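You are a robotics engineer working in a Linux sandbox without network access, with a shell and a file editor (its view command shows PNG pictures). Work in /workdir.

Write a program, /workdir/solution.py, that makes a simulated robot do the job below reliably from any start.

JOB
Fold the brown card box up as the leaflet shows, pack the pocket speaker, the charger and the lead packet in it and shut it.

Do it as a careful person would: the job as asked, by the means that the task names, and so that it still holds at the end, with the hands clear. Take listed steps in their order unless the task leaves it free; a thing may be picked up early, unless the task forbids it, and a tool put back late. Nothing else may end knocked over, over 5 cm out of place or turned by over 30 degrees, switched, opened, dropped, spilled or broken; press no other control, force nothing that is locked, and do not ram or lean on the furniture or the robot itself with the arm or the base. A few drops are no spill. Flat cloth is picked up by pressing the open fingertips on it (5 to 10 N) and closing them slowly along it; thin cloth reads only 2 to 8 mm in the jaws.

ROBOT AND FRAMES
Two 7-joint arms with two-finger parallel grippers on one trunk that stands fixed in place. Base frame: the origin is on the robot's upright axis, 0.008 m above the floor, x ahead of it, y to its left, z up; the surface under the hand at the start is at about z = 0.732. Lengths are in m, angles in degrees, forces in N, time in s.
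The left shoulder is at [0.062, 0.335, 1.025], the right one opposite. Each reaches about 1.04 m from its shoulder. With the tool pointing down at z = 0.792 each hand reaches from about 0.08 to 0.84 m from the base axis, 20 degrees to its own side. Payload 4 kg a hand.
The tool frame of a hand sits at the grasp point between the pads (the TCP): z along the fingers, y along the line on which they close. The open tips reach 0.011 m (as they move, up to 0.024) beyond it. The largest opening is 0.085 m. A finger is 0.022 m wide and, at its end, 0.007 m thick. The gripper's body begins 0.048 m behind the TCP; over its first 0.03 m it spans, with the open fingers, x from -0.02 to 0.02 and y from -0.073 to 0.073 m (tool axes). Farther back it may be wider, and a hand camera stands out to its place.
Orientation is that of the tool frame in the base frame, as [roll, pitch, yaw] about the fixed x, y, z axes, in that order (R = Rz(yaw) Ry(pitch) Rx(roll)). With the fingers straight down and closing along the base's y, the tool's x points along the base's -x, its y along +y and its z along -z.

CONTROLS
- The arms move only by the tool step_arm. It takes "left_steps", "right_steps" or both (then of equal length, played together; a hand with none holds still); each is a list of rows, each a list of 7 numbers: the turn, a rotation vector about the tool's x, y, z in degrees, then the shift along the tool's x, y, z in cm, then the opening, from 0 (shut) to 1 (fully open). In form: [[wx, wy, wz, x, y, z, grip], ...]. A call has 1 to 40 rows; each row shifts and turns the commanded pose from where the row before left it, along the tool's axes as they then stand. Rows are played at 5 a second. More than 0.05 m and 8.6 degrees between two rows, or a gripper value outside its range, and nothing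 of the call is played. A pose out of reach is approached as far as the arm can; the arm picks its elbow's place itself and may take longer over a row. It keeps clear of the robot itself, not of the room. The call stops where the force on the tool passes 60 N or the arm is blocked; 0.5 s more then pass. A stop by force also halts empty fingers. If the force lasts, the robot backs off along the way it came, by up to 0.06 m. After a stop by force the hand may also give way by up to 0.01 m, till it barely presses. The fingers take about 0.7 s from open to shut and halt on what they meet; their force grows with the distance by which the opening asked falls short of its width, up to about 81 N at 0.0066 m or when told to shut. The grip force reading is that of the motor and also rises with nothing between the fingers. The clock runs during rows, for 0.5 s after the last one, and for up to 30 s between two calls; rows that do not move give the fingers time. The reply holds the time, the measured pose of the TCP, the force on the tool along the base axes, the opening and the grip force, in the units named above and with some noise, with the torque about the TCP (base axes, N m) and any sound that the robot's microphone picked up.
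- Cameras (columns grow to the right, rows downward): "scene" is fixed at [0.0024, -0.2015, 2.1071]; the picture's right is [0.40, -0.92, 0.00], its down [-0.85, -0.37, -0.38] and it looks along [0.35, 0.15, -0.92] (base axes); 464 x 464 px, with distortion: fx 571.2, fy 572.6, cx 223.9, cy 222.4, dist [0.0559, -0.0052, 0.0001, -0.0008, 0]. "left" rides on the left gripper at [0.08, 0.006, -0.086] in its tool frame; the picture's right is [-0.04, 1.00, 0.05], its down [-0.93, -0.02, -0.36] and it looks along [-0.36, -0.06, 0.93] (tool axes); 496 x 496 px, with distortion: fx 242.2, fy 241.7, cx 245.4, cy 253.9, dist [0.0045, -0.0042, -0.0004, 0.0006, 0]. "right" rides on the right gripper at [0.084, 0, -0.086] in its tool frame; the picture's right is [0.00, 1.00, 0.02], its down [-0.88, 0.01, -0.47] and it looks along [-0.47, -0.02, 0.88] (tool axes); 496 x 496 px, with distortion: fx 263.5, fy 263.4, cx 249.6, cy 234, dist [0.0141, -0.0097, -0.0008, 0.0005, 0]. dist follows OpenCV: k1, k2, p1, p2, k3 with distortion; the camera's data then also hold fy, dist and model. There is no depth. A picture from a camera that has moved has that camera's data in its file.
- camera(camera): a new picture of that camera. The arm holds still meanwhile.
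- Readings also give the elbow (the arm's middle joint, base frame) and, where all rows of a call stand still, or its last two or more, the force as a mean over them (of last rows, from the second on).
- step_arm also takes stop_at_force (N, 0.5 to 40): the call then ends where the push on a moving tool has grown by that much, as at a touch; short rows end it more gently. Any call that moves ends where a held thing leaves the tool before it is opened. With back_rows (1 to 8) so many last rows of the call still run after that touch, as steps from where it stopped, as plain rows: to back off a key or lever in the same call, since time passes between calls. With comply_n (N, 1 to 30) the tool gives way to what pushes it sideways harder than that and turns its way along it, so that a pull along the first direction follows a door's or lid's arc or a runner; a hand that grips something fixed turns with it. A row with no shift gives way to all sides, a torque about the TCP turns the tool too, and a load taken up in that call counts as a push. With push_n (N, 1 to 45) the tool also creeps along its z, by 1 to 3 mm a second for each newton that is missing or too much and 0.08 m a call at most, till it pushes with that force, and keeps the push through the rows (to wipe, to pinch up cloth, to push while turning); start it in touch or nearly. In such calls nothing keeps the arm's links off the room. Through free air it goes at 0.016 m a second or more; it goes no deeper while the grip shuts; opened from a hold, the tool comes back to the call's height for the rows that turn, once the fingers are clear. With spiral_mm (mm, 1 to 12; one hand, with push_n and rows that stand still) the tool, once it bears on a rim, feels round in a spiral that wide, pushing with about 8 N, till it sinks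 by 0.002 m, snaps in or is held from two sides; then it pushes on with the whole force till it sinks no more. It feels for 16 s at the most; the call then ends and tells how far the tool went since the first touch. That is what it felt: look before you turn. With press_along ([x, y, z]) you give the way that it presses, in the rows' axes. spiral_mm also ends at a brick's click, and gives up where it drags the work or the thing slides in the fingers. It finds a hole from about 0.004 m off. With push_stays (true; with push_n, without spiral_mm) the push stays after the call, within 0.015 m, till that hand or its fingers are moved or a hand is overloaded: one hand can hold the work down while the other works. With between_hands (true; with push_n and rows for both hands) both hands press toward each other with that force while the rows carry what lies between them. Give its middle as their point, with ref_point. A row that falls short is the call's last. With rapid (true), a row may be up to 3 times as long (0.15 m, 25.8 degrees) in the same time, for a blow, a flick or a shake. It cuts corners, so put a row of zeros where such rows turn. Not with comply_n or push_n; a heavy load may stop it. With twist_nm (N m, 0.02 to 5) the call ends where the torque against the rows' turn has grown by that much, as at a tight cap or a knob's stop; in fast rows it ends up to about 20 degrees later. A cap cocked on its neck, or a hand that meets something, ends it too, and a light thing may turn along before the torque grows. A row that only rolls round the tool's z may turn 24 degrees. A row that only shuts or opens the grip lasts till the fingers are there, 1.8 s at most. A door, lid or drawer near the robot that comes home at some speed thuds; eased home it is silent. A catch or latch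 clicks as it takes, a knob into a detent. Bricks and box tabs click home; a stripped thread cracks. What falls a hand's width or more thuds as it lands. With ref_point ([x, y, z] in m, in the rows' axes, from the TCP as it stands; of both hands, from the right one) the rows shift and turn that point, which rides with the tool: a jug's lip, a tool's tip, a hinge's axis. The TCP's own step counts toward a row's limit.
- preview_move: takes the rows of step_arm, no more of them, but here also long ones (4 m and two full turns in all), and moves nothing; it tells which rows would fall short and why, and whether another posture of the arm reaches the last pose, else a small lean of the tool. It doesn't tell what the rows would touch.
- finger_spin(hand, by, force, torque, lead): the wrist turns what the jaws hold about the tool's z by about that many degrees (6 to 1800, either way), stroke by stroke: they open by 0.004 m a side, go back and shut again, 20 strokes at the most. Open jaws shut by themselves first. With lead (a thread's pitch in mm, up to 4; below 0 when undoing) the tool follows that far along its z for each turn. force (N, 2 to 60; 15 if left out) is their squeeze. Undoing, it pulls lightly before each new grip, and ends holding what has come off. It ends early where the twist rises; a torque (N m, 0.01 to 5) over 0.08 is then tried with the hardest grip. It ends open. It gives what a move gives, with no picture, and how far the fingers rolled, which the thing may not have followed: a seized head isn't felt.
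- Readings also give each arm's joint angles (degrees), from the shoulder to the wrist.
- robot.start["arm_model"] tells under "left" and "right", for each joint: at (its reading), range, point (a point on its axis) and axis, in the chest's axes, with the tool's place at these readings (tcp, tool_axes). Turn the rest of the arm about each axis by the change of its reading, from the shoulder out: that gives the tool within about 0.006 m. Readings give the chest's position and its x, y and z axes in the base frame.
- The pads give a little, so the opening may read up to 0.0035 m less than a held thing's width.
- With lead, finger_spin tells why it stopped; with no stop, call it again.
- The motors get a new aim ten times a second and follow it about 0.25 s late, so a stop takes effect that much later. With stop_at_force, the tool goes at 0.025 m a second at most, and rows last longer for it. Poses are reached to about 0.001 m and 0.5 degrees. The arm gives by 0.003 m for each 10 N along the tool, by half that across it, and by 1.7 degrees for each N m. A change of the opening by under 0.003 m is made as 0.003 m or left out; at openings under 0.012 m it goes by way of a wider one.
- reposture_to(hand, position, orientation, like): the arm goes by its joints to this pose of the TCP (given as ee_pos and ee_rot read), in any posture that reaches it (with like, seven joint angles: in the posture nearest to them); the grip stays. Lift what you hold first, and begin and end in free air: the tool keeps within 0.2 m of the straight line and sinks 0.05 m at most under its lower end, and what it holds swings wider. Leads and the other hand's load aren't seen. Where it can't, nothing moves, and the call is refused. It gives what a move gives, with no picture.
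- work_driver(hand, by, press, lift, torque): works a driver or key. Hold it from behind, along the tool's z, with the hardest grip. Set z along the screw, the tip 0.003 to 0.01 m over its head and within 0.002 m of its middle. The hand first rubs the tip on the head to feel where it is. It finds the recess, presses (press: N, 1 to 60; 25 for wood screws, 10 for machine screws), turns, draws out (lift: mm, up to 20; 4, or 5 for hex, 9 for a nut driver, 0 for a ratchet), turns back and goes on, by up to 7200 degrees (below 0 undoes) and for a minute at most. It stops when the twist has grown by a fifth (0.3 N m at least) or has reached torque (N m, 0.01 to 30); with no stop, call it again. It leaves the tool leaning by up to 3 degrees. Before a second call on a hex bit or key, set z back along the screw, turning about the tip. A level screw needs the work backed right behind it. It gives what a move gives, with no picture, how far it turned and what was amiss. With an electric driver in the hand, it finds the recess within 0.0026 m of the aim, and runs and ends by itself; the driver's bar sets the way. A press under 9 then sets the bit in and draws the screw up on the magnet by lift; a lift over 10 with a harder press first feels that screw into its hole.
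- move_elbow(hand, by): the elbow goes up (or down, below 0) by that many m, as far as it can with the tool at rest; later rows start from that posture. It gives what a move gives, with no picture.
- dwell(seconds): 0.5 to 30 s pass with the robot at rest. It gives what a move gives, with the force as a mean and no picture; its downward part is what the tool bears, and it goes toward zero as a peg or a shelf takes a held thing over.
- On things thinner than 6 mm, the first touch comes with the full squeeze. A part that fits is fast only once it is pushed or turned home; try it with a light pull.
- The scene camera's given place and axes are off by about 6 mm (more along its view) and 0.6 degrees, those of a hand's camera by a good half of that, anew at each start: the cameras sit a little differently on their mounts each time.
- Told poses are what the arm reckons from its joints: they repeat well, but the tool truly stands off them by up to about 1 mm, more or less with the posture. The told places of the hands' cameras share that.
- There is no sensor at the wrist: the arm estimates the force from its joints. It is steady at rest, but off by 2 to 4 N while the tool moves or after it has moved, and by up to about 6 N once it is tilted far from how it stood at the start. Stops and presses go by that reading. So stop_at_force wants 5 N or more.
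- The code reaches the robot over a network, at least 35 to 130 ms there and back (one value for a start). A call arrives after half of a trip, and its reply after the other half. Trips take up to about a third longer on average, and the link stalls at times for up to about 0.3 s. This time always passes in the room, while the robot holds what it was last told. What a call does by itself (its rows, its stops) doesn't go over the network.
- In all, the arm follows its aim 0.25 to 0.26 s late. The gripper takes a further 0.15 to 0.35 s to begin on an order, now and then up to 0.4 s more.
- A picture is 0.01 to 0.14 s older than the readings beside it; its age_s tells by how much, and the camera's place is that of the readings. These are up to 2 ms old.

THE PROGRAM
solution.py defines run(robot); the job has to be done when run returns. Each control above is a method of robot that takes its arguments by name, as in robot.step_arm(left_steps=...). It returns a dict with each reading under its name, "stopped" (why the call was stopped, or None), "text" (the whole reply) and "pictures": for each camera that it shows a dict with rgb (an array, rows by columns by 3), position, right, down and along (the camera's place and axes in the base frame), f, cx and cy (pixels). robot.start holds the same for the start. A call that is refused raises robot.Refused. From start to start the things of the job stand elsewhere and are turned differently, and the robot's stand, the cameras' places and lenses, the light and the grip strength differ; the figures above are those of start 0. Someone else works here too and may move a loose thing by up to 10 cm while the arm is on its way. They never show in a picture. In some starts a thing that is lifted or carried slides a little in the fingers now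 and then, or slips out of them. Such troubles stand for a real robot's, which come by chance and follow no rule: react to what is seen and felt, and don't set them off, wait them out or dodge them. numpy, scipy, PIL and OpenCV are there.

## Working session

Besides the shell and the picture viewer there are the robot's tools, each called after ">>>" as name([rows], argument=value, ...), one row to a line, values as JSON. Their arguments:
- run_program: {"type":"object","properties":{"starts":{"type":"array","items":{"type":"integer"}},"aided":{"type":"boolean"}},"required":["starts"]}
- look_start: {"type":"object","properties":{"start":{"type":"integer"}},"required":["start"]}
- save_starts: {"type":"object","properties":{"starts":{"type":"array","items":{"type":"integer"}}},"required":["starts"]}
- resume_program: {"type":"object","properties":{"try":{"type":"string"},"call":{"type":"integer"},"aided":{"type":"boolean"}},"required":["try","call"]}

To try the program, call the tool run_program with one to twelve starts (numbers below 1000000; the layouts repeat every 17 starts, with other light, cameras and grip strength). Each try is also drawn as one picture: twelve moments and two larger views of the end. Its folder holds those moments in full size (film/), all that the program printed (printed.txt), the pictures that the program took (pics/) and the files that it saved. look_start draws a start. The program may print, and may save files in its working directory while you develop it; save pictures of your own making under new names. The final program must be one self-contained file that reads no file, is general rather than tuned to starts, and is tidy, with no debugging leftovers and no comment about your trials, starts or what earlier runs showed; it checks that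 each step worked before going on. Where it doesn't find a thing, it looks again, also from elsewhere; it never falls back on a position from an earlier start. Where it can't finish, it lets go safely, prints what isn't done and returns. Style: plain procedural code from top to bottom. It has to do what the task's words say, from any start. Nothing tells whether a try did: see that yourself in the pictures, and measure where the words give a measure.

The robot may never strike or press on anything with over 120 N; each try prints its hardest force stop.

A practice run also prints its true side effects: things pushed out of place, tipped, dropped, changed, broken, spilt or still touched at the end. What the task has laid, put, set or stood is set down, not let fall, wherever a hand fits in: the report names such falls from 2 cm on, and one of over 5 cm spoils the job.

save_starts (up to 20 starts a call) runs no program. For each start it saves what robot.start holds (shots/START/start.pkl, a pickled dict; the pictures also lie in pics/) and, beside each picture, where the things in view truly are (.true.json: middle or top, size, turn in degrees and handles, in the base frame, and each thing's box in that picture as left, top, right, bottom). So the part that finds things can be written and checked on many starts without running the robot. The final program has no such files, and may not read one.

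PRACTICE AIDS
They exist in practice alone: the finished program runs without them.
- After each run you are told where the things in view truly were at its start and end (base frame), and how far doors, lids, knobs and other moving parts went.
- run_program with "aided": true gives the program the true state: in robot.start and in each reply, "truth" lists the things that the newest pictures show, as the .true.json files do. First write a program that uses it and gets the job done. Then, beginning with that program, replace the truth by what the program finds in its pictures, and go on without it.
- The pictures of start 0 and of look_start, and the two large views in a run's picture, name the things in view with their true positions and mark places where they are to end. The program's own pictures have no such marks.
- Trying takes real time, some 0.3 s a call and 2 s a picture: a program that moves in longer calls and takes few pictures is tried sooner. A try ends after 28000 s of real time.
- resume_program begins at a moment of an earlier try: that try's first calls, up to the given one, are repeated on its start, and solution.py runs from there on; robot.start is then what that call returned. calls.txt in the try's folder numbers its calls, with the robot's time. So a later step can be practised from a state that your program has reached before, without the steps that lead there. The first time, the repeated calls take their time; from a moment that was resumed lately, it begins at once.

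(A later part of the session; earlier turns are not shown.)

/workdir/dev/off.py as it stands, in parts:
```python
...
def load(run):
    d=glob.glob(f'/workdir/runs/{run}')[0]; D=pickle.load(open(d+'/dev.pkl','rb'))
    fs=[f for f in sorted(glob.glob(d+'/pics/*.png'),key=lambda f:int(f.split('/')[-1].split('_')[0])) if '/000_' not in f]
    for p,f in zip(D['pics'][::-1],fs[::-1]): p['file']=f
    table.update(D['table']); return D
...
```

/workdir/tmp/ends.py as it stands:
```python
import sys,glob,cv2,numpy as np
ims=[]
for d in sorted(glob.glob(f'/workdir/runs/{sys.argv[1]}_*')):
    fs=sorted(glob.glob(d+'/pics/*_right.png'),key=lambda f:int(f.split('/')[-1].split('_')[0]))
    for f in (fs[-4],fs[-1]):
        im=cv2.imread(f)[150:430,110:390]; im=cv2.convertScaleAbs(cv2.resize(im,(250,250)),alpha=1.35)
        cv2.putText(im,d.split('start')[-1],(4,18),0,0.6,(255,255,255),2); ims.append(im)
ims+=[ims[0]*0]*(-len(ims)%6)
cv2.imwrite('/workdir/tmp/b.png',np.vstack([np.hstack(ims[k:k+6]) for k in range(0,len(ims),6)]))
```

View /workdir/tmp/b.png

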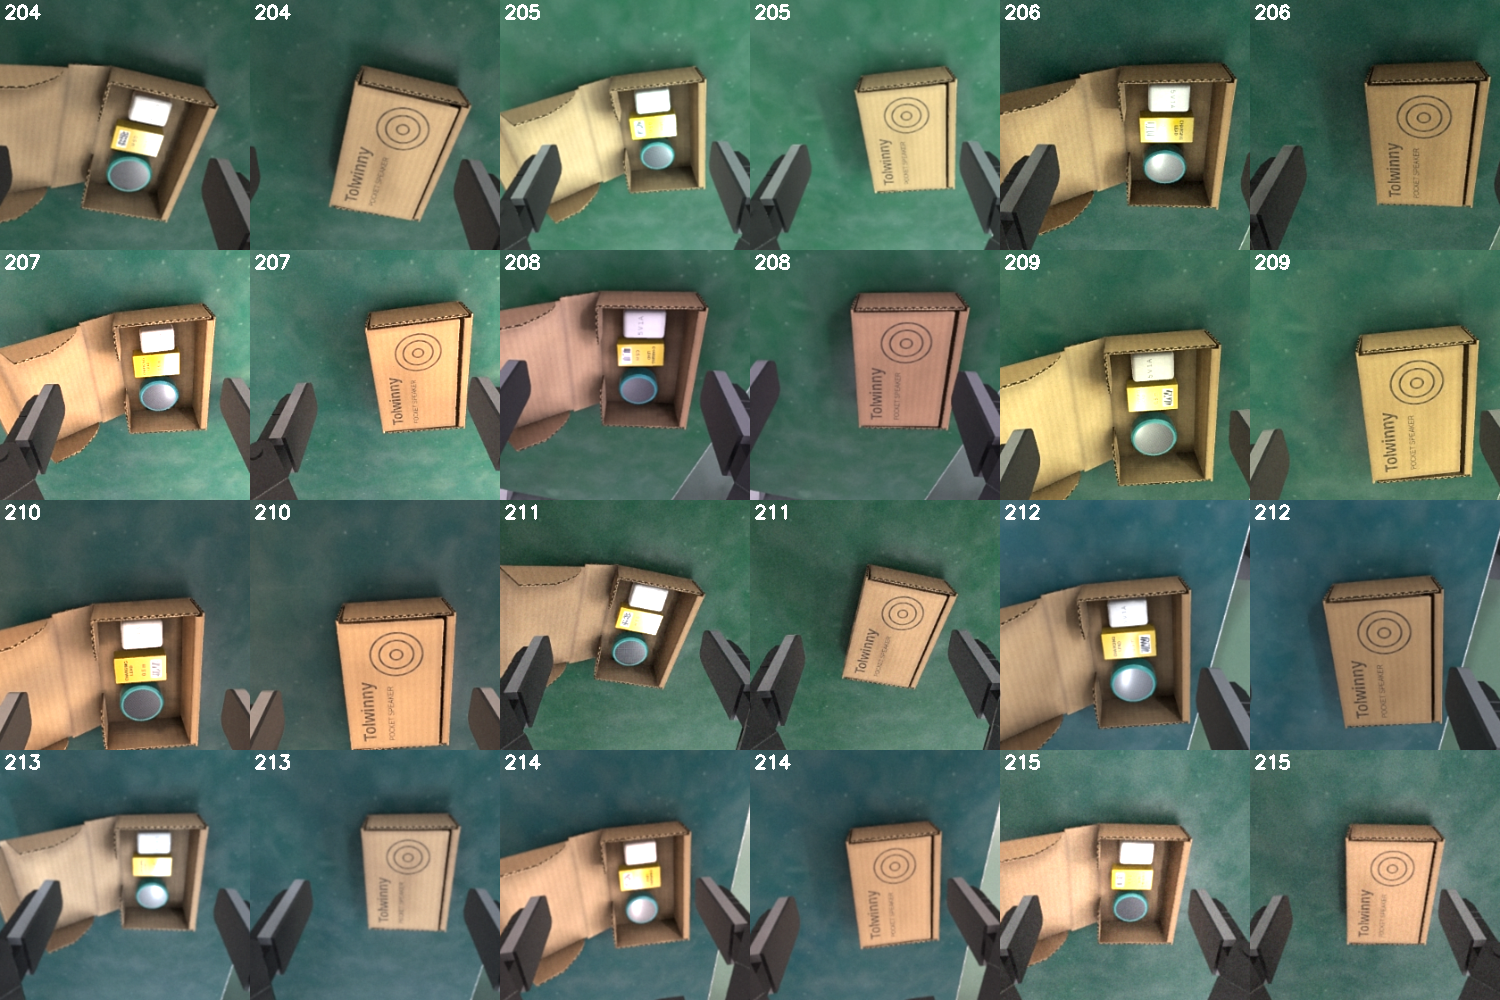

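>>> run_program(starts=[216,217,218,219,220])

```text
start 216: the program ran to its end; ended at 758 s after 414 calls; force stops 0; side effects: none; picture: runs/099_start216/film.png
truly, at the start (base frame, m): brown card box middle [0.401, 0.016, 0.75], turned -92.0 degrees; pocket speaker middle [0.557, 0.189, 0.759], turned 122.0 degrees; brown card box inside top [0.403, 0.016, 0.751], turned -92.0 degrees; charger middle [0.687, 0.013, 0.759], turned 120.0 degrees; lead packet middle [0.315, -0.213, 0.758], turned -29.0 degrees; brown card box right back ear middle [0.476, -0.095, 0.75], turned to 0.0 degrees (shut 90.0, open 0.0); brown card box right lid wing middle [0.553, -0.087, 0.75], turned to 0.0 degrees (shut 90.0, open 0.0); brown card box right side middle [0.397, -0.093, 0.75], turned to 0.0 degrees (shut 90.0, open 0.0); leaflet middle [0.61, -0.479, 0.881], turned -104.0 degrees; brown card box left back ear middle [0.483, 0.123, 0.75], turned to 0.0 degrees (shut 90.0, open 0.0); brown card box left lid wing middle [0.56, 0.109, 0.75], turned to 0.0 degrees (shut 90.0, open 0.0); brown card box left side middle [0.405, 0.126, 0.75], turned to 0.0 degrees (shut 90.0, open 0.0); brown card box right front ear middle [0.315, -0.09, 0.75], turned to -0.0 degrees (shut 90.0, open 0.0); brown card box back wall middle [0.48, 0.014, 0.75], turned to -0.0 degrees (shut 90.0, open 0.0); brown card box lid middle [0.554, 0.011, 0.75], turned to -0.0 degrees (shut 90.0, open 0.0); brown card box left front ear middle [0.323, 0.128, 0.75], turned to -0.0 degrees (shut 90.0, open 0.0)
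truly, at the end (base frame, m): brown card box middle [0.468, 0.057, 0.75], turned -86.0 degrees; brown card box right lid wing middle [0.478, -0.023, 0.781], turned to 94.5 degrees (shut 90.0, open 0.0); brown card box left lid wing middle [0.466, 0.14, 0.781], turned to 89.6 degrees (shut 90.0, open 0.0); brown card box right side middle [0.475, -0.029, 0.773], turned to 89.5 degrees (shut 90.0, open 0.0); brown card box left side middle [0.462, 0.144, 0.773], turned to 89.4 degrees (shut 90.0, open 0.0); brown card box lid middle [0.475, 0.058, 0.797], turned to 90.9 degrees (shut 90.0, open 0.0); brown card box wall top middle [0.415, 0.054, 0.795], turned to 92.3 degrees (shut 90.0, open 0.0); brown card box back wall middle [0.526, 0.062, 0.773], turned to 87.0 degrees (shut 90.0, open 0.0); brown card box lid flap middle [0.423, 0.054, 0.78], turned to 88.2 degrees (shut 90.0, open 0.0); brown card box inner wall middle [0.419, 0.054, 0.773], turned to 86.7 degrees (shut 90.0, open 0.0); brown card box front wall middle [0.411, 0.053, 0.773], turned to 89.3 degrees (shut 90.0, open 0.0)
truly, parts that move: brown card box right back ear turns from 90 (shut) to 0 (open) degrees: 0 at the start, -2.1 to 151.6 on the way, 89.3 at the end; brown card box right lid wing turns from 90 (shut) to 0 (open) degrees: 0 at the start, 0 to 161.4 on the way, 94.5 at the end; brown card box right side turns from 90 (shut) to 0 (open) degrees: 0 at the start, 0 to 135.4 on the way, 89.5 at the end; brown card box left back ear turns from 90 (shut) to 0 (open) degrees: 0 at the start, -2.8 to 155.2 on the way, 89.3 at the end; brown card box left lid wing turns from 90 (shut) to 0 (open) degrees: 0 at the start, 0 to 153 on the way, 89.6 at the end; brown card box left side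 turns from 90 (shut) to 0 (open) degrees: 0 at the start, 0 to 135.8 on the way, 89.4 at the end; brown card box right front ear turns from 90 (shut) to 0 (open) degrees: -0 at the start, -2.1 to 154.9 on the way, 89.6 at the end; brown card box back wall turns from 90 (shut) to 0 (open) degrees: -0 at the start, -1.1 to 90.4 on the way, 87 at the end
the arm stopped: stopped in row 3 (left hand): the held thing left the tool; the commanded pose is now the measured one; trying again
The box is folded, packed and shut.

start 217: the program ran to its end; ended at 805 s after 418 calls; force stops 1, the hardest at 60 N; side effects: none; picture: runs/099_start217/film.png
truly, at the start (base frame, m): brown card box middle [0.452, 0.083, 0.735], turned -120.0 degrees; pocket speaker middle [0.598, 0.235, 0.744], turned 71.0 degrees; brown card box inside top [0.453, 0.082, 0.737], turned -120.0 degrees; charger middle [0.517, 0.339, 0.744], turned 125.0 degrees; lead packet middle [0.518, -0.254, 0.743], turned 162.0 degrees; brown card box right lid wing middle [0.537, -0.08, 0.735], turned to 0.0 degrees (shut 90.0, open 0.0); brown card box right back ear middle [0.465, -0.051, 0.735], turned to 0.0 degrees (shut 90.0, open 0.0); leaflet middle [0.663, -0.348, 0.866], turned -92.0 degrees; brown card box lid middle [0.584, 0.006, 0.735], turned to -0.0 degrees (shut 90.0, open 0.0); brown card box lid flap middle [0.644, -0.029, 0.735], turned to 0.0 degrees (shut 90.0, open 0.0); brown card box right side middle [0.397, -0.012, 0.735], turned to 0.0 degrees (shut 90.0, open 0.0); brown card box back wall middle [0.52, 0.043, 0.735], turned to -0.0 degrees (shut 90.0, open 0.0); brown card box left front ear middle [0.436, 0.218, 0.735], turned to -0.0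 degrees (shut 90.0, open 0.0); brown card box left side middle [0.506, 0.177, 0.735], turned to 0.0 degrees (shut 90.0, open 0.0); brown card box wall top middle [0.361, 0.135, 0.735], turned to -0.0 degrees (shut 90.0, open 0.0); brown card box right front ear middle [0.326, 0.029, 0.735], turned to -0.0 degrees (shut 90.0, open 0.0)
truly, at the end (base frame, m): brown card box left lid wing middle [0.501, 0.259, 0.762], turned to 92.7 degrees (shut 90.0, open 0.0); brown card box left side middle [0.497, 0.265, 0.758], turned to 89.6 degrees (shut 90.0, open 0.0); brown card box right lid wing middle [0.474, 0.099, 0.762], turned to 95.3 degrees (shut 90.0, open 0.0); brown card box right back ear middle [0.525, 0.11, 0.758], turned to 89.4 degrees (shut 90.0, open 0.0); brown card box right side middle [0.468, 0.094, 0.758], turned to 89.6 degrees (shut 90.0, open 0.0); brown card box lid middle [0.489, 0.178, 0.778], turned to 94.7 degrees (shut 90.0, open 0.0); brown card box wall top middle [0.43, 0.189, 0.78], turned to 92.9 degrees (shut 90.0, open 0.0); brown card box back wall middle [0.539, 0.17, 0.758], turned to 87.5 degrees (shut 90.0, open 0.0); brown card box lid flap middle [0.438, 0.187, 0.758], turned to 84.9 degrees (shut 90.0, open 0.0); brown card box inner wall middle [0.433, 0.188, 0.758], turned to 86.2 degrees (shut 90.0, open 0.0); brown card box front wall middle [0.426, 0.189, 0.758], turned to 89.4 degrees (shut 90.0, open 0.0)
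truly, parts that move: brown card box right lid wing turns from 90 (shut) to 0 (open) degrees: 0 at the start, 0 to 162.8 on the way, 95.3 at the end; brown card box right back ear turns from 90 (shut) to 0 (open) degrees: 0 at the start, -1.2 to 150.2 on the way, 89.4 at the end; brown card box lid turns from 90 (shut) to 0 (open) degrees: -0 at the start, -0.3 to 94.7 on the way, 94.7 at the end; brown card box lid flap turns from 90 (shut) to 0 (open) degrees: 0 at the start, -0.8 to 117.3 on the way, 84.9 at the end; brown card box right side turns from 90 (shut) to 0 (open) degrees: 0 at the start, 0 to 134.9 on the way, 89.6 at the end; brown card box back wall turns from 90 (shut) to 0 (open) degrees: -0 at the start, -0.4 to 90.5 on the way, 87.5 at the end; brown card box left front ear turns from 90 (shut) to 0 (open) degrees: -0 at the start, -2.6 to 155.9 on the way, 89.6 at the end; brown card box left side turns from 90 (shut) to 0 (open) degrees: 0 at the start, 0 to 135.7 on the way, 89.6 at the end
the arm stopped: stopped in row 14 (left hand): the force on the tool passed its limit at 60 N (the readings are from after the stop); the commanded pose is now the measured one; trying again
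the fingers don't get round the charger; trying again
The box is folded, packed and shut.

start 218: the program ran to its end; ended at 717 s after 391 calls; force stops 0; side effects: none; picture: runs/099_start218/film.png
truly, at the start (base frame, m): brown card box middle [0.548, -0.146, 0.742], turned -83.0 degrees; pocket speaker middle [0.374, 0.043, 0.75], turned 81.0 degrees; brown card box inside top [0.55, -0.145, 0.743], turned -83.0 degrees; charger middle [0.539, 0.088, 0.75], turned 34.0 degrees; lead packet middle [0.424, -0.332, 0.749], turned 0.0 degrees; brown card box right front ear middle [0.479, -0.263, 0.742], turned to -0.0 degrees (shut 90.0, open 0.0); brown card box right side middle [0.561, -0.254, 0.742], turned to 0.0 degrees (shut 90.0, open 0.0); brown card box left side middle [0.535, -0.037, 0.742], turned to 0.0 degrees (shut 90.0, open 0.0); brown card box left back ear middle [0.613, -0.028, 0.742], turned to 0.0 degrees (shut 90.0, open 0.0); brown card box wall top middle [0.443, -0.158, 0.742], turned to -0.0 degrees (shut 90.0, open 0.0); brown card box front wall middle [0.469, -0.155, 0.742], turned to -0.0 degrees (shut 90.0, open 0.0); brown card box inner wall middle [0.418, -0.161, 0.742], turned to 0.0 degrees (shut 90.0, open 0.0); brown card box left front ear middle [0.454, -0.047, 0.742], turned to -0.0 degrees (shut 90.0, open 0.0); brown card box right back ear middle [0.639, -0.245, 0.742], turned to 0.0 degrees (shut 90.0, open 0.0); brown card box left lid wing middle [0.691, -0.03, 0.742], turned to 0.0 degrees (shut 90.0, open 0.0); brown card box back wall middle [0.627, -0.136, 0.742], turned to -0.0 degrees (shut 90.0, open 0.0)
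truly, at the end (base frame, m): brown card box right lid wing middle [0.47, -0.093, 0.771], turned to 91.2 degrees (shut 90.0, open 0.0); brown card box left lid wing middle [0.461, 0.07, 0.771], turned to 92.1 degrees (shut 90.0, open 0.0); brown card box right side middle [0.465, -0.098, 0.764], turned to 89.6 degrees (shut 90.0, open 0.0); brown card box left side middle [0.457, 0.075, 0.764], turned to 89.2 degrees (shut 90.0, open 0.0); brown card box lid middle [0.468, -0.011, 0.787], turned to 92.6 degrees (shut 90.0, open 0.0); brown card box back wall middle [0.519, -0.009, 0.764], turned to 87.2 degrees (shut 90.0, open 0.0); brown card box wall top middle [0.407, -0.014, 0.787], turned to 91.1 degrees (shut 90.0, open 0.0); brown card box lid flap middle [0.416, -0.014, 0.769], turned to 86.8 degrees (shut 90.0, open 0.0); brown card box inner wall middle [0.411, -0.014, 0.764], turned to 88.0 degrees (shut 90.0, open 0.0); brown card box front wall middle [0.404, -0.014, 0.764], turned to 89.3 degrees (shut 90.0, open 0.0)
truly, parts that move: brown card box right front ear turns from 90 (shut) to 0 (open) degrees: -0 at the start, -1.3 to 154.2 on the way, 89.6 at the end; brown card box right side turns from 90 (shut) to 0 (open) degrees: 0 at the start, 0 to 134.9 on the way, 89.6 at the end; brown card box left side turns from 90 (shut) to 0 (open) degrees: 0 at the start, 0 to 135.2 on the way, 89.2 at the end; brown card box left back ear turns from 90 (shut) to 0 (open) degrees: 0 at the start, -1.7 to 152.9 on the way, 89.3 at the end; brown card box wall top turns from 90 (shut) to 0 (open) degrees: -0 at the start, -2.2 to 96.4 on the way, 91.1 at the end; brown card box front wall turns from 90 (shut) to 0 (open) degrees: -0 at the start, -0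 to 91.1 on the way, 89.3 at the end; brown card box inner wall turns from 90 (shut) to 0 (open) degrees: 0 at the start, -5.1 to 110.2 on the way, 88 at the end; brown card box left front ear turns from 90 (shut) to 0 (open) degrees: -0 at the start, -1.7 to 153.5 on the way, 89.6 at the end
The box is folded, packed and shut.

start 219: the program ran to its end; ended at 760 s after 409 calls; force stops 0; side effects: none; picture: runs/099_start219/film.png
truly, at the start (base frame, m): brown card box middle [0.506, -0.006, 0.75], turned -76.0 degrees; pocket speaker middle [0.539, -0.192, 0.759], turned 73.0 degrees; brown card box inside top [0.507, -0.005, 0.752], turned -76.0 degrees; charger middle [0.648, 0.201, 0.759], turned 144.0 degrees; lead packet middle [0.37, 0.175, 0.758], turned -130.0 degrees; brown card box right side middle [0.533, -0.112, 0.75], turned to 0.0 degrees (shut 90.0, open 0.0); brown card box left back ear middle [0.555, 0.119, 0.75], turned to 0.0 degrees (shut 90.0, open 0.0); brown card box left side middle [0.479, 0.1, 0.75], turned to 0.0 degrees (shut 90.0, open 0.0); brown card box right front ear middle [0.454, -0.132, 0.75], turned to -0.0 degrees (shut 90.0, open 0.0); brown card box right back ear middle [0.609, -0.092, 0.75], turned to 0.0 degrees (shut 90.0, open 0.0); brown card box left lid wing middle [0.632, 0.128, 0.75], turned to 0.0 degrees (shut 90.0, open 0.0); brown card box left front ear middle [0.4, 0.079, 0.75], turned to -0.0 degrees (shut 90.0, open 0.0); brown card box front wall middle [0.429, -0.026, 0.75], turned to -0.0 degrees (shut 90.0, open 0.0); brown card box wall top middle [0.404, -0.032, 0.75], turned to -0.0 degrees (shut 90.0, open 0.0); brown card box back wall middle [0.583,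 0.014, 0.75], turned to -0.0 degrees (shut 90.0, open 0.0); brown card box right lid wing middle [0.681, -0.062, 0.75], turned to 0.0 degrees (shut 90.0, open 0.0)
truly, at the end (base frame, m): brown card box right lid wing middle [0.484, 0.029, 0.781], turned to 94.2 degrees (shut 90.0, open 0.0); brown card box left lid wing middle [0.475, 0.191, 0.781], turned to 91.9 degrees (shut 90.0, open 0.0); brown card box right side middle [0.48, 0.023, 0.773], turned to 89.7 degrees (shut 90.0, open 0.0); brown card box left side middle [0.47, 0.196, 0.773], turned to 89.7 degrees (shut 90.0, open 0.0); brown card box lid middle [0.482, 0.11, 0.797], turned to 91.3 degrees (shut 90.0, open 0.0); brown card box wall top middle [0.421, 0.107, 0.795], turned to 93.6 degrees (shut 90.0, open 0.0); brown card box back wall middle [0.533, 0.113, 0.773], turned to 87.0 degrees (shut 90.0, open 0.0); brown card box lid flap middle [0.43, 0.107, 0.78], turned to 87.9 degrees (shut 90.0, open 0.0); brown card box inner wall middle [0.425, 0.107, 0.773], turned to 85.5 degrees (shut 90.0, open 0.0); brown card box front wall middle [0.418, 0.106, 0.773], turned to 89.4 degrees (shut 90.0, open 0.0); leaflet middle [0.729, -0.354, 0.882], turned -91.0 degrees
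truly, parts that move: brown card box right side turns from 90 (shut) to 0 (open) degrees: 0 at the start, 0 to 134.9 on the way, 89.7 at the end; brown card box left back ear turns from 90 (shut) to 0 (open) degrees: 0 at the start, -2.7 to 150.6 on the way, 89.4 at the end; brown card box left side turns from 90 (shut) to 0 (open) degrees: 0 at the start, 0 to 135.7 on the way, 89.7 at the end; brown card box right front ear turns from 90 (shut) to 0 (open) degrees: -0 at the start, -1.3 to 152.9 on the way, 89.6 at the end; brown card box right back ear turns from 90 (shut) to 0 (open) degrees: 0 at the start, -1.3 to 151.2 on the way, 89.1 at the end; brown card box left lid wing turns from 90 (shut) to 0 (open) degrees: 0 at the start, -0.3 to 156.4 on the way, 91.9 at the end; brown card box left front ear turns from 90 (shut) to 0 (open) degrees: -0 at the start, -2.7 to 155.9 on the way, 89.6 at the end; brown card box front wall turns from 90 (shut) to 0 (open) degrees: -0 at the start, -0 to 91.4 on the way, 89.4 at the end
the arm stopped: stopped in row 13 (left hand): the held thing left the tool; the commanded pose is now the measured one; trying again
The box is folded, packed and shut.

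start 220: the program ran to its end; ended at 801 s after 428 calls; force stops 0; side effects: none; picture: runs/099_start220/film.png
truly, at the start (base frame, m): brown card box middle [0.505, 0.029, 0.738], turned -89.0 degrees; pocket speaker middle [0.451, 0.19, 0.747], turned -172.0 degrees; brown card box inside top [0.507, 0.029, 0.74], turned -89.0 degrees; charger middle [0.567, 0.191, 0.747], turned 15.0 degrees; lead packet middle [0.544, -0.208, 0.745], turned -114.0 degrees; brown card box left front ear middle [0.422, 0.138, 0.738], turned to -0.0 degrees (shut 90.0, open 0.0); brown card box left side middle [0.504, 0.139, 0.738], turned to 0.0 degrees (shut 90.0, open 0.0); brown card box left back ear middle [0.583, 0.139, 0.738], turned to 0.0 degrees (shut 90.0, open 0.0); brown card box right side middle [0.506, -0.08, 0.738], turned to 0.0 degrees (shut 90.0, open 0.0); brown card box right front ear middle [0.424, -0.08, 0.738], turned to -0.0 degrees (shut 90.0, open 0.0); brown card box right back ear middle [0.585, -0.079, 0.738], turned to 0.0 degrees (shut 90.0, open 0.0); leaflet middle [0.786, -0.306, 0.869], turned -82.0 degrees; brown card box left lid wing middle [0.66, 0.129, 0.738], turned to 0.0 degrees (shut 90.0, open 0.0); brown card box front wall middle [0.426, 0.029, 0.738], turned to -0.0 degrees (shut 90.0, open 0.0); brown card box wall top middle [0.4, 0.028, 0.738], turned to -0.0 degrees (shut 90.0, open 0.0); brown card box right lid wing middle [0.662, -0.067, 0.738], turned to 0.0 degrees (shut 90.0, open 0.0)
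truly, at the end (base frame, m): brown card box middle [0.462, 0.094, 0.738], turned -93.0 degrees; brown card box left lid wing middle [0.47, 0.175, 0.77], turned to 91.1 degrees (shut 90.0, open 0.0); brown card box right lid wing middle [0.461, 0.013, 0.77], turned to 95.1 degrees (shut 90.0, open 0.0); brown card box left side middle [0.467, 0.18, 0.761], turned to 89.6 degrees (shut 90.0, open 0.0); brown card box right side middle [0.457, 0.007, 0.761], turned to 89.6 degrees (shut 90.0, open 0.0); brown card box lid middle [0.469, 0.093, 0.786], turned to 89.4 degrees (shut 90.0, open 0.0); brown card box wall top middle [0.408, 0.097, 0.783], turned to 92.6 degrees (shut 90.0, open 0.0); brown card box back wall middle [0.52, 0.091, 0.761], turned to 86.9 degrees (shut 90.0, open 0.0); brown card box lid flap middle [0.417, 0.096, 0.772], turned to 89.4 degrees (shut 90.0, open 0.0); brown card box inner wall middle [0.412, 0.097, 0.761], turned to 86.5 degrees (shut 90.0, open 0.0); brown card box front wall middle [0.405, 0.097, 0.761], turned to 89.4 degrees (shut 90.0, open 0.0); leaflet middle [0.786, -0.306, 0.869], turned -82.0 degrees
truly, parts that move: brown card box left front ear turns from 90 (shut) to 0 (open) degrees: -0 at the start, -2.8 to 156.6 on the way, 89.6 at the end; brown card box left side turns from 90 (shut) to 0 (open) degrees: 0 at the start, 0 to 135.8 on the way, 89.6 at the end; brown card box left back ear turns from 90 (shut) to 0 (open) degrees: 0 at the start, -2.8 to 155.5 on the way, 89.3 at the end; brown card box right side turns from 90 (shut) to 0 (open) degrees: 0 at the start, 0 to 135.4 on the way, 89.6 at the end; brown card box right front ear turns from 90 (shut) to 0 (open) degrees: -0 at the start, -2.2 to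 152.7 on the way, 89.6 at the end; brown card box right back ear turns from 90 (shut) to 0 (open) degrees: 0 at the start, -2.2 to 148.8 on the way, 89.3 at the end; brown card box left lid wing turns from 90 (shut) to 0 (open) degrees: 0 at the start, -0.1 to 155.1 on the way, 91.1 at the end; brown card box front wall turns from 90 (shut) to 0 (open) degrees: -0 at the start, -0 to 90.9 on the way, 89.4 at the end
the arm stopped: stopped in row 4 (left hand): the held thing left the tool; the commanded pose is now the measured one; trying again
The box is folded, packed and shut.
```

```bash
cd /workdir && python3 tmp/ends.py 099 && cp tmp/b.png tmp/c.png; cat runs/099_start217/pics/$(ls runs/099_start217/pics | grep left.json | tail -1) | head -c 700; echo; python3 - <<'E'
import glob,json
for f in sorted(glob.glob('/workdir/runs/099_start217/pics/*_left.json'),key=lambda f:int(f.split('/')[-1].split('_')[0])):
    j=json.load(open(f)); p=j['position']
    if p[2]<1.03: print(f.split('/')[-1][:3],[round(x*1000) for x in p],end='; ')
E
```

```text
{"position": [0.511, 0.3671, 1.0136], "right": [0.9983, -0.056, 0.013], "down": [-0.0555, -0.8802, 0.4714], "along": [-0.0149, -0.4713, -0.8819], "f": 290.7, "cx": 247.7, "cy": 242.5, "fy": 290.2, "dist": [0.0024, 0.0061, -0.0006, 0.0005, 0], "model": "radial", "age_s": 0.04}
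015 [482, 257, 980]; 022 [459, 231, 947]; 027 [477, 258, 1015]; 032 [469, 406, 974]; 034 [469, 404, 879]; 052 [492, 451, 933]; 056 [558, 304, 974]; 059 [558, 306, 879]; 081 [618, 429, 932]; 084 [477, 259, 1014]; 088 [570, 54, 847]; 100 [484, 361, 1014]; 104 [482, 370, 1013]; 107 [458, 297, 807]; 123 [482, 371, 1014]; 127 [482, 370, 1014]; 130 [462, 412, 845]; 146 [482, 370, 1014]; 149 [483, 372, 1014]; 153 [460, 344, 807]; 169 [483, 371, 1014]; 172 [484, 372, 1014]; 175 [461, 372, 917]; 185 [486, 373, 1014]; 189 [507, 369, 917]; 205 [507, 366, 1014]; 208 [507, 367, 1014]; 211 [609, 255, 832]; 258 [507, 367, 1014]; 261 [510, 367, 1013]; 264 [726, 396, 858]; 285 [603, 422, 905]; 301 [553, 274, 928]; 319 [510, 367, 1014]; 322 [511, 367, 1014]; 331 [511, 367, 1014]; 335 [661, 441, 974]; 337 [660, 441, 880]; 354 [547, 286, 883]; 359 [513, 367, 1014]; 362 [512, 367, 1014]; 367 [495, 450, 973]; 369 [494, 450, 878]; 375 [513, 367, 1013]; 379 [498, 457, 973]; 381 [502, 465, 878]; 396 [490, 208, 883]; 401 [512, 367, 1014]; 404 [512, 367, 1014]; 443 [512, 367, 1015]; 446 [513, 366, 1014]; 449 [470, 390, 852]; 454 [470, 391, 838]; 468 [511, 367, 1014]; 
```

View /workdir/tmp/c.png

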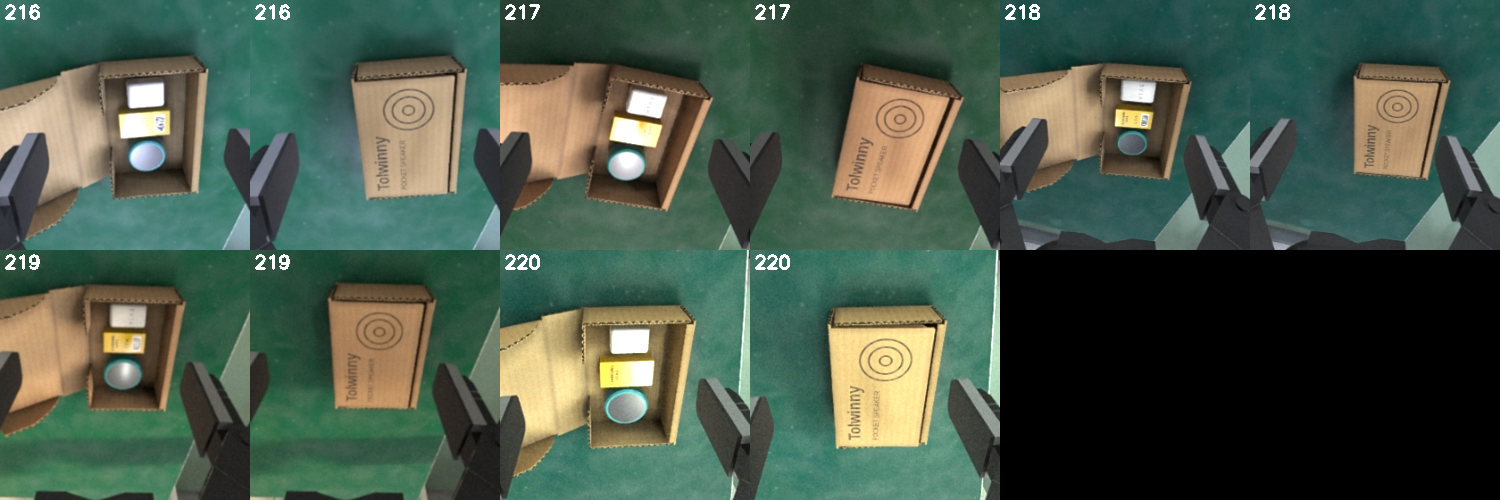

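```bash
cd /workdir && python3 - <<'E'
import cv2,numpy as np,glob
d='/workdir/runs/099_start217/pics/'
ims=[]
for n in ('172_left','175_left','185_left','186_right','189_left','205_left','369_left','381_left'):
    im=cv2.convertScaleAbs(cv2.resize(cv2.imread(d+n+'.png'),(380,380)),alpha=1.3); cv2.putText(im,n,(4,18),0,0.6,(255,255,255),2); ims.append(im)
cv2.imwrite('/workdir/tmp/b.png',np.vstack([np.hstack(ims[:4]),np.hstack(ims[4:])]))
E
sed -n 145,172p runs/099_start217/calls.txt | tr '\n' ';'
```

```text
145 263.9 s camera;146 264.0 s camera;147 265.6 s step_arm;148 266.4 s step_arm;149 268.5 s step_arm;150 271.9 s step_arm;151 274.5 s step_arm;152 276.1 s step_arm;153 277.9 s step_arm;154 278.1 s camera;155 278.2 s camera;156 280.7 s step_arm;157 280.8 s camera;158 280.9 s camera;159 282.6 s step_arm;160 283.4 s step_arm;161 285.6 s step_arm;162 289.0 s step_arm;163 295.6 s dwell;164 298.0 s step_arm;165 300.4 s step_arm;166 304.4 s step_arm;167 311.1 s dwell;168 313.5 s step_arm;169 315.3 s step_arm;170 317.6 s step_arm;171 317.8 s camera;172 317.9 s camera;
```

View /workdir/tmp/b.png

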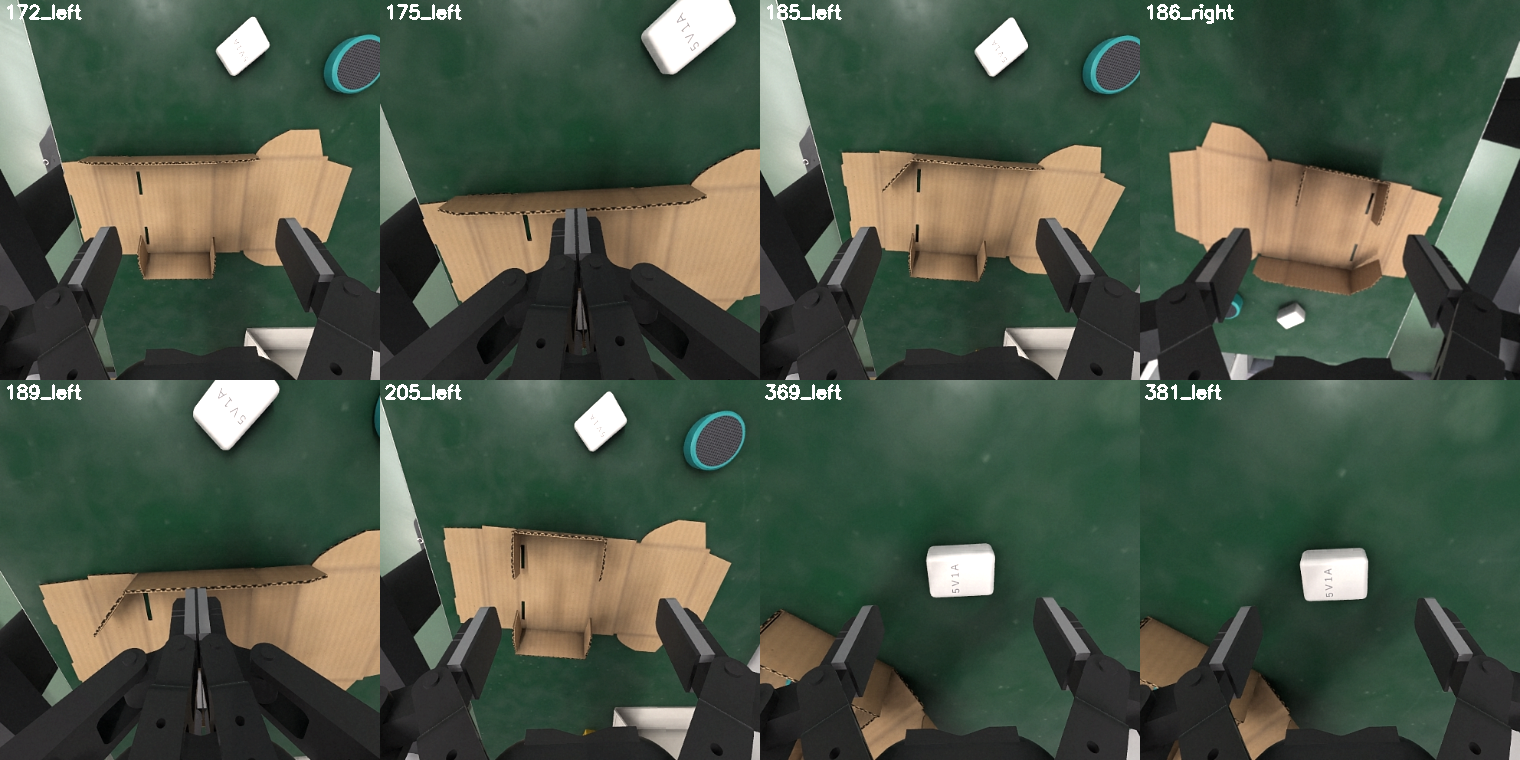

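```bash
cd /workdir && cmp solution.py runs/099_start220/solution.py && cmp solution.py runs/098_start204/solution.py && echo "identical to the tried file"; awk 'length>120' solution.py | wc -l; grep -n -i "truth\|pickle\|open(\|imwrite\|DEV\|cheat\|trial\|layout" solution.py; grep -n "print(" solution.py
```

```text
identical to the tried file
0
533:        values = least_squares(lambda trial: np.append(misses(trial), (trial - start) * weights), values,
917:            print(f"{trouble}; trying again")
1650:            print(f"Stopped, as {trouble}. Not done:", ", ".join(task[0] for task in JOB[index:]))
1654:    print("The box is folded, packed and shut.")
```

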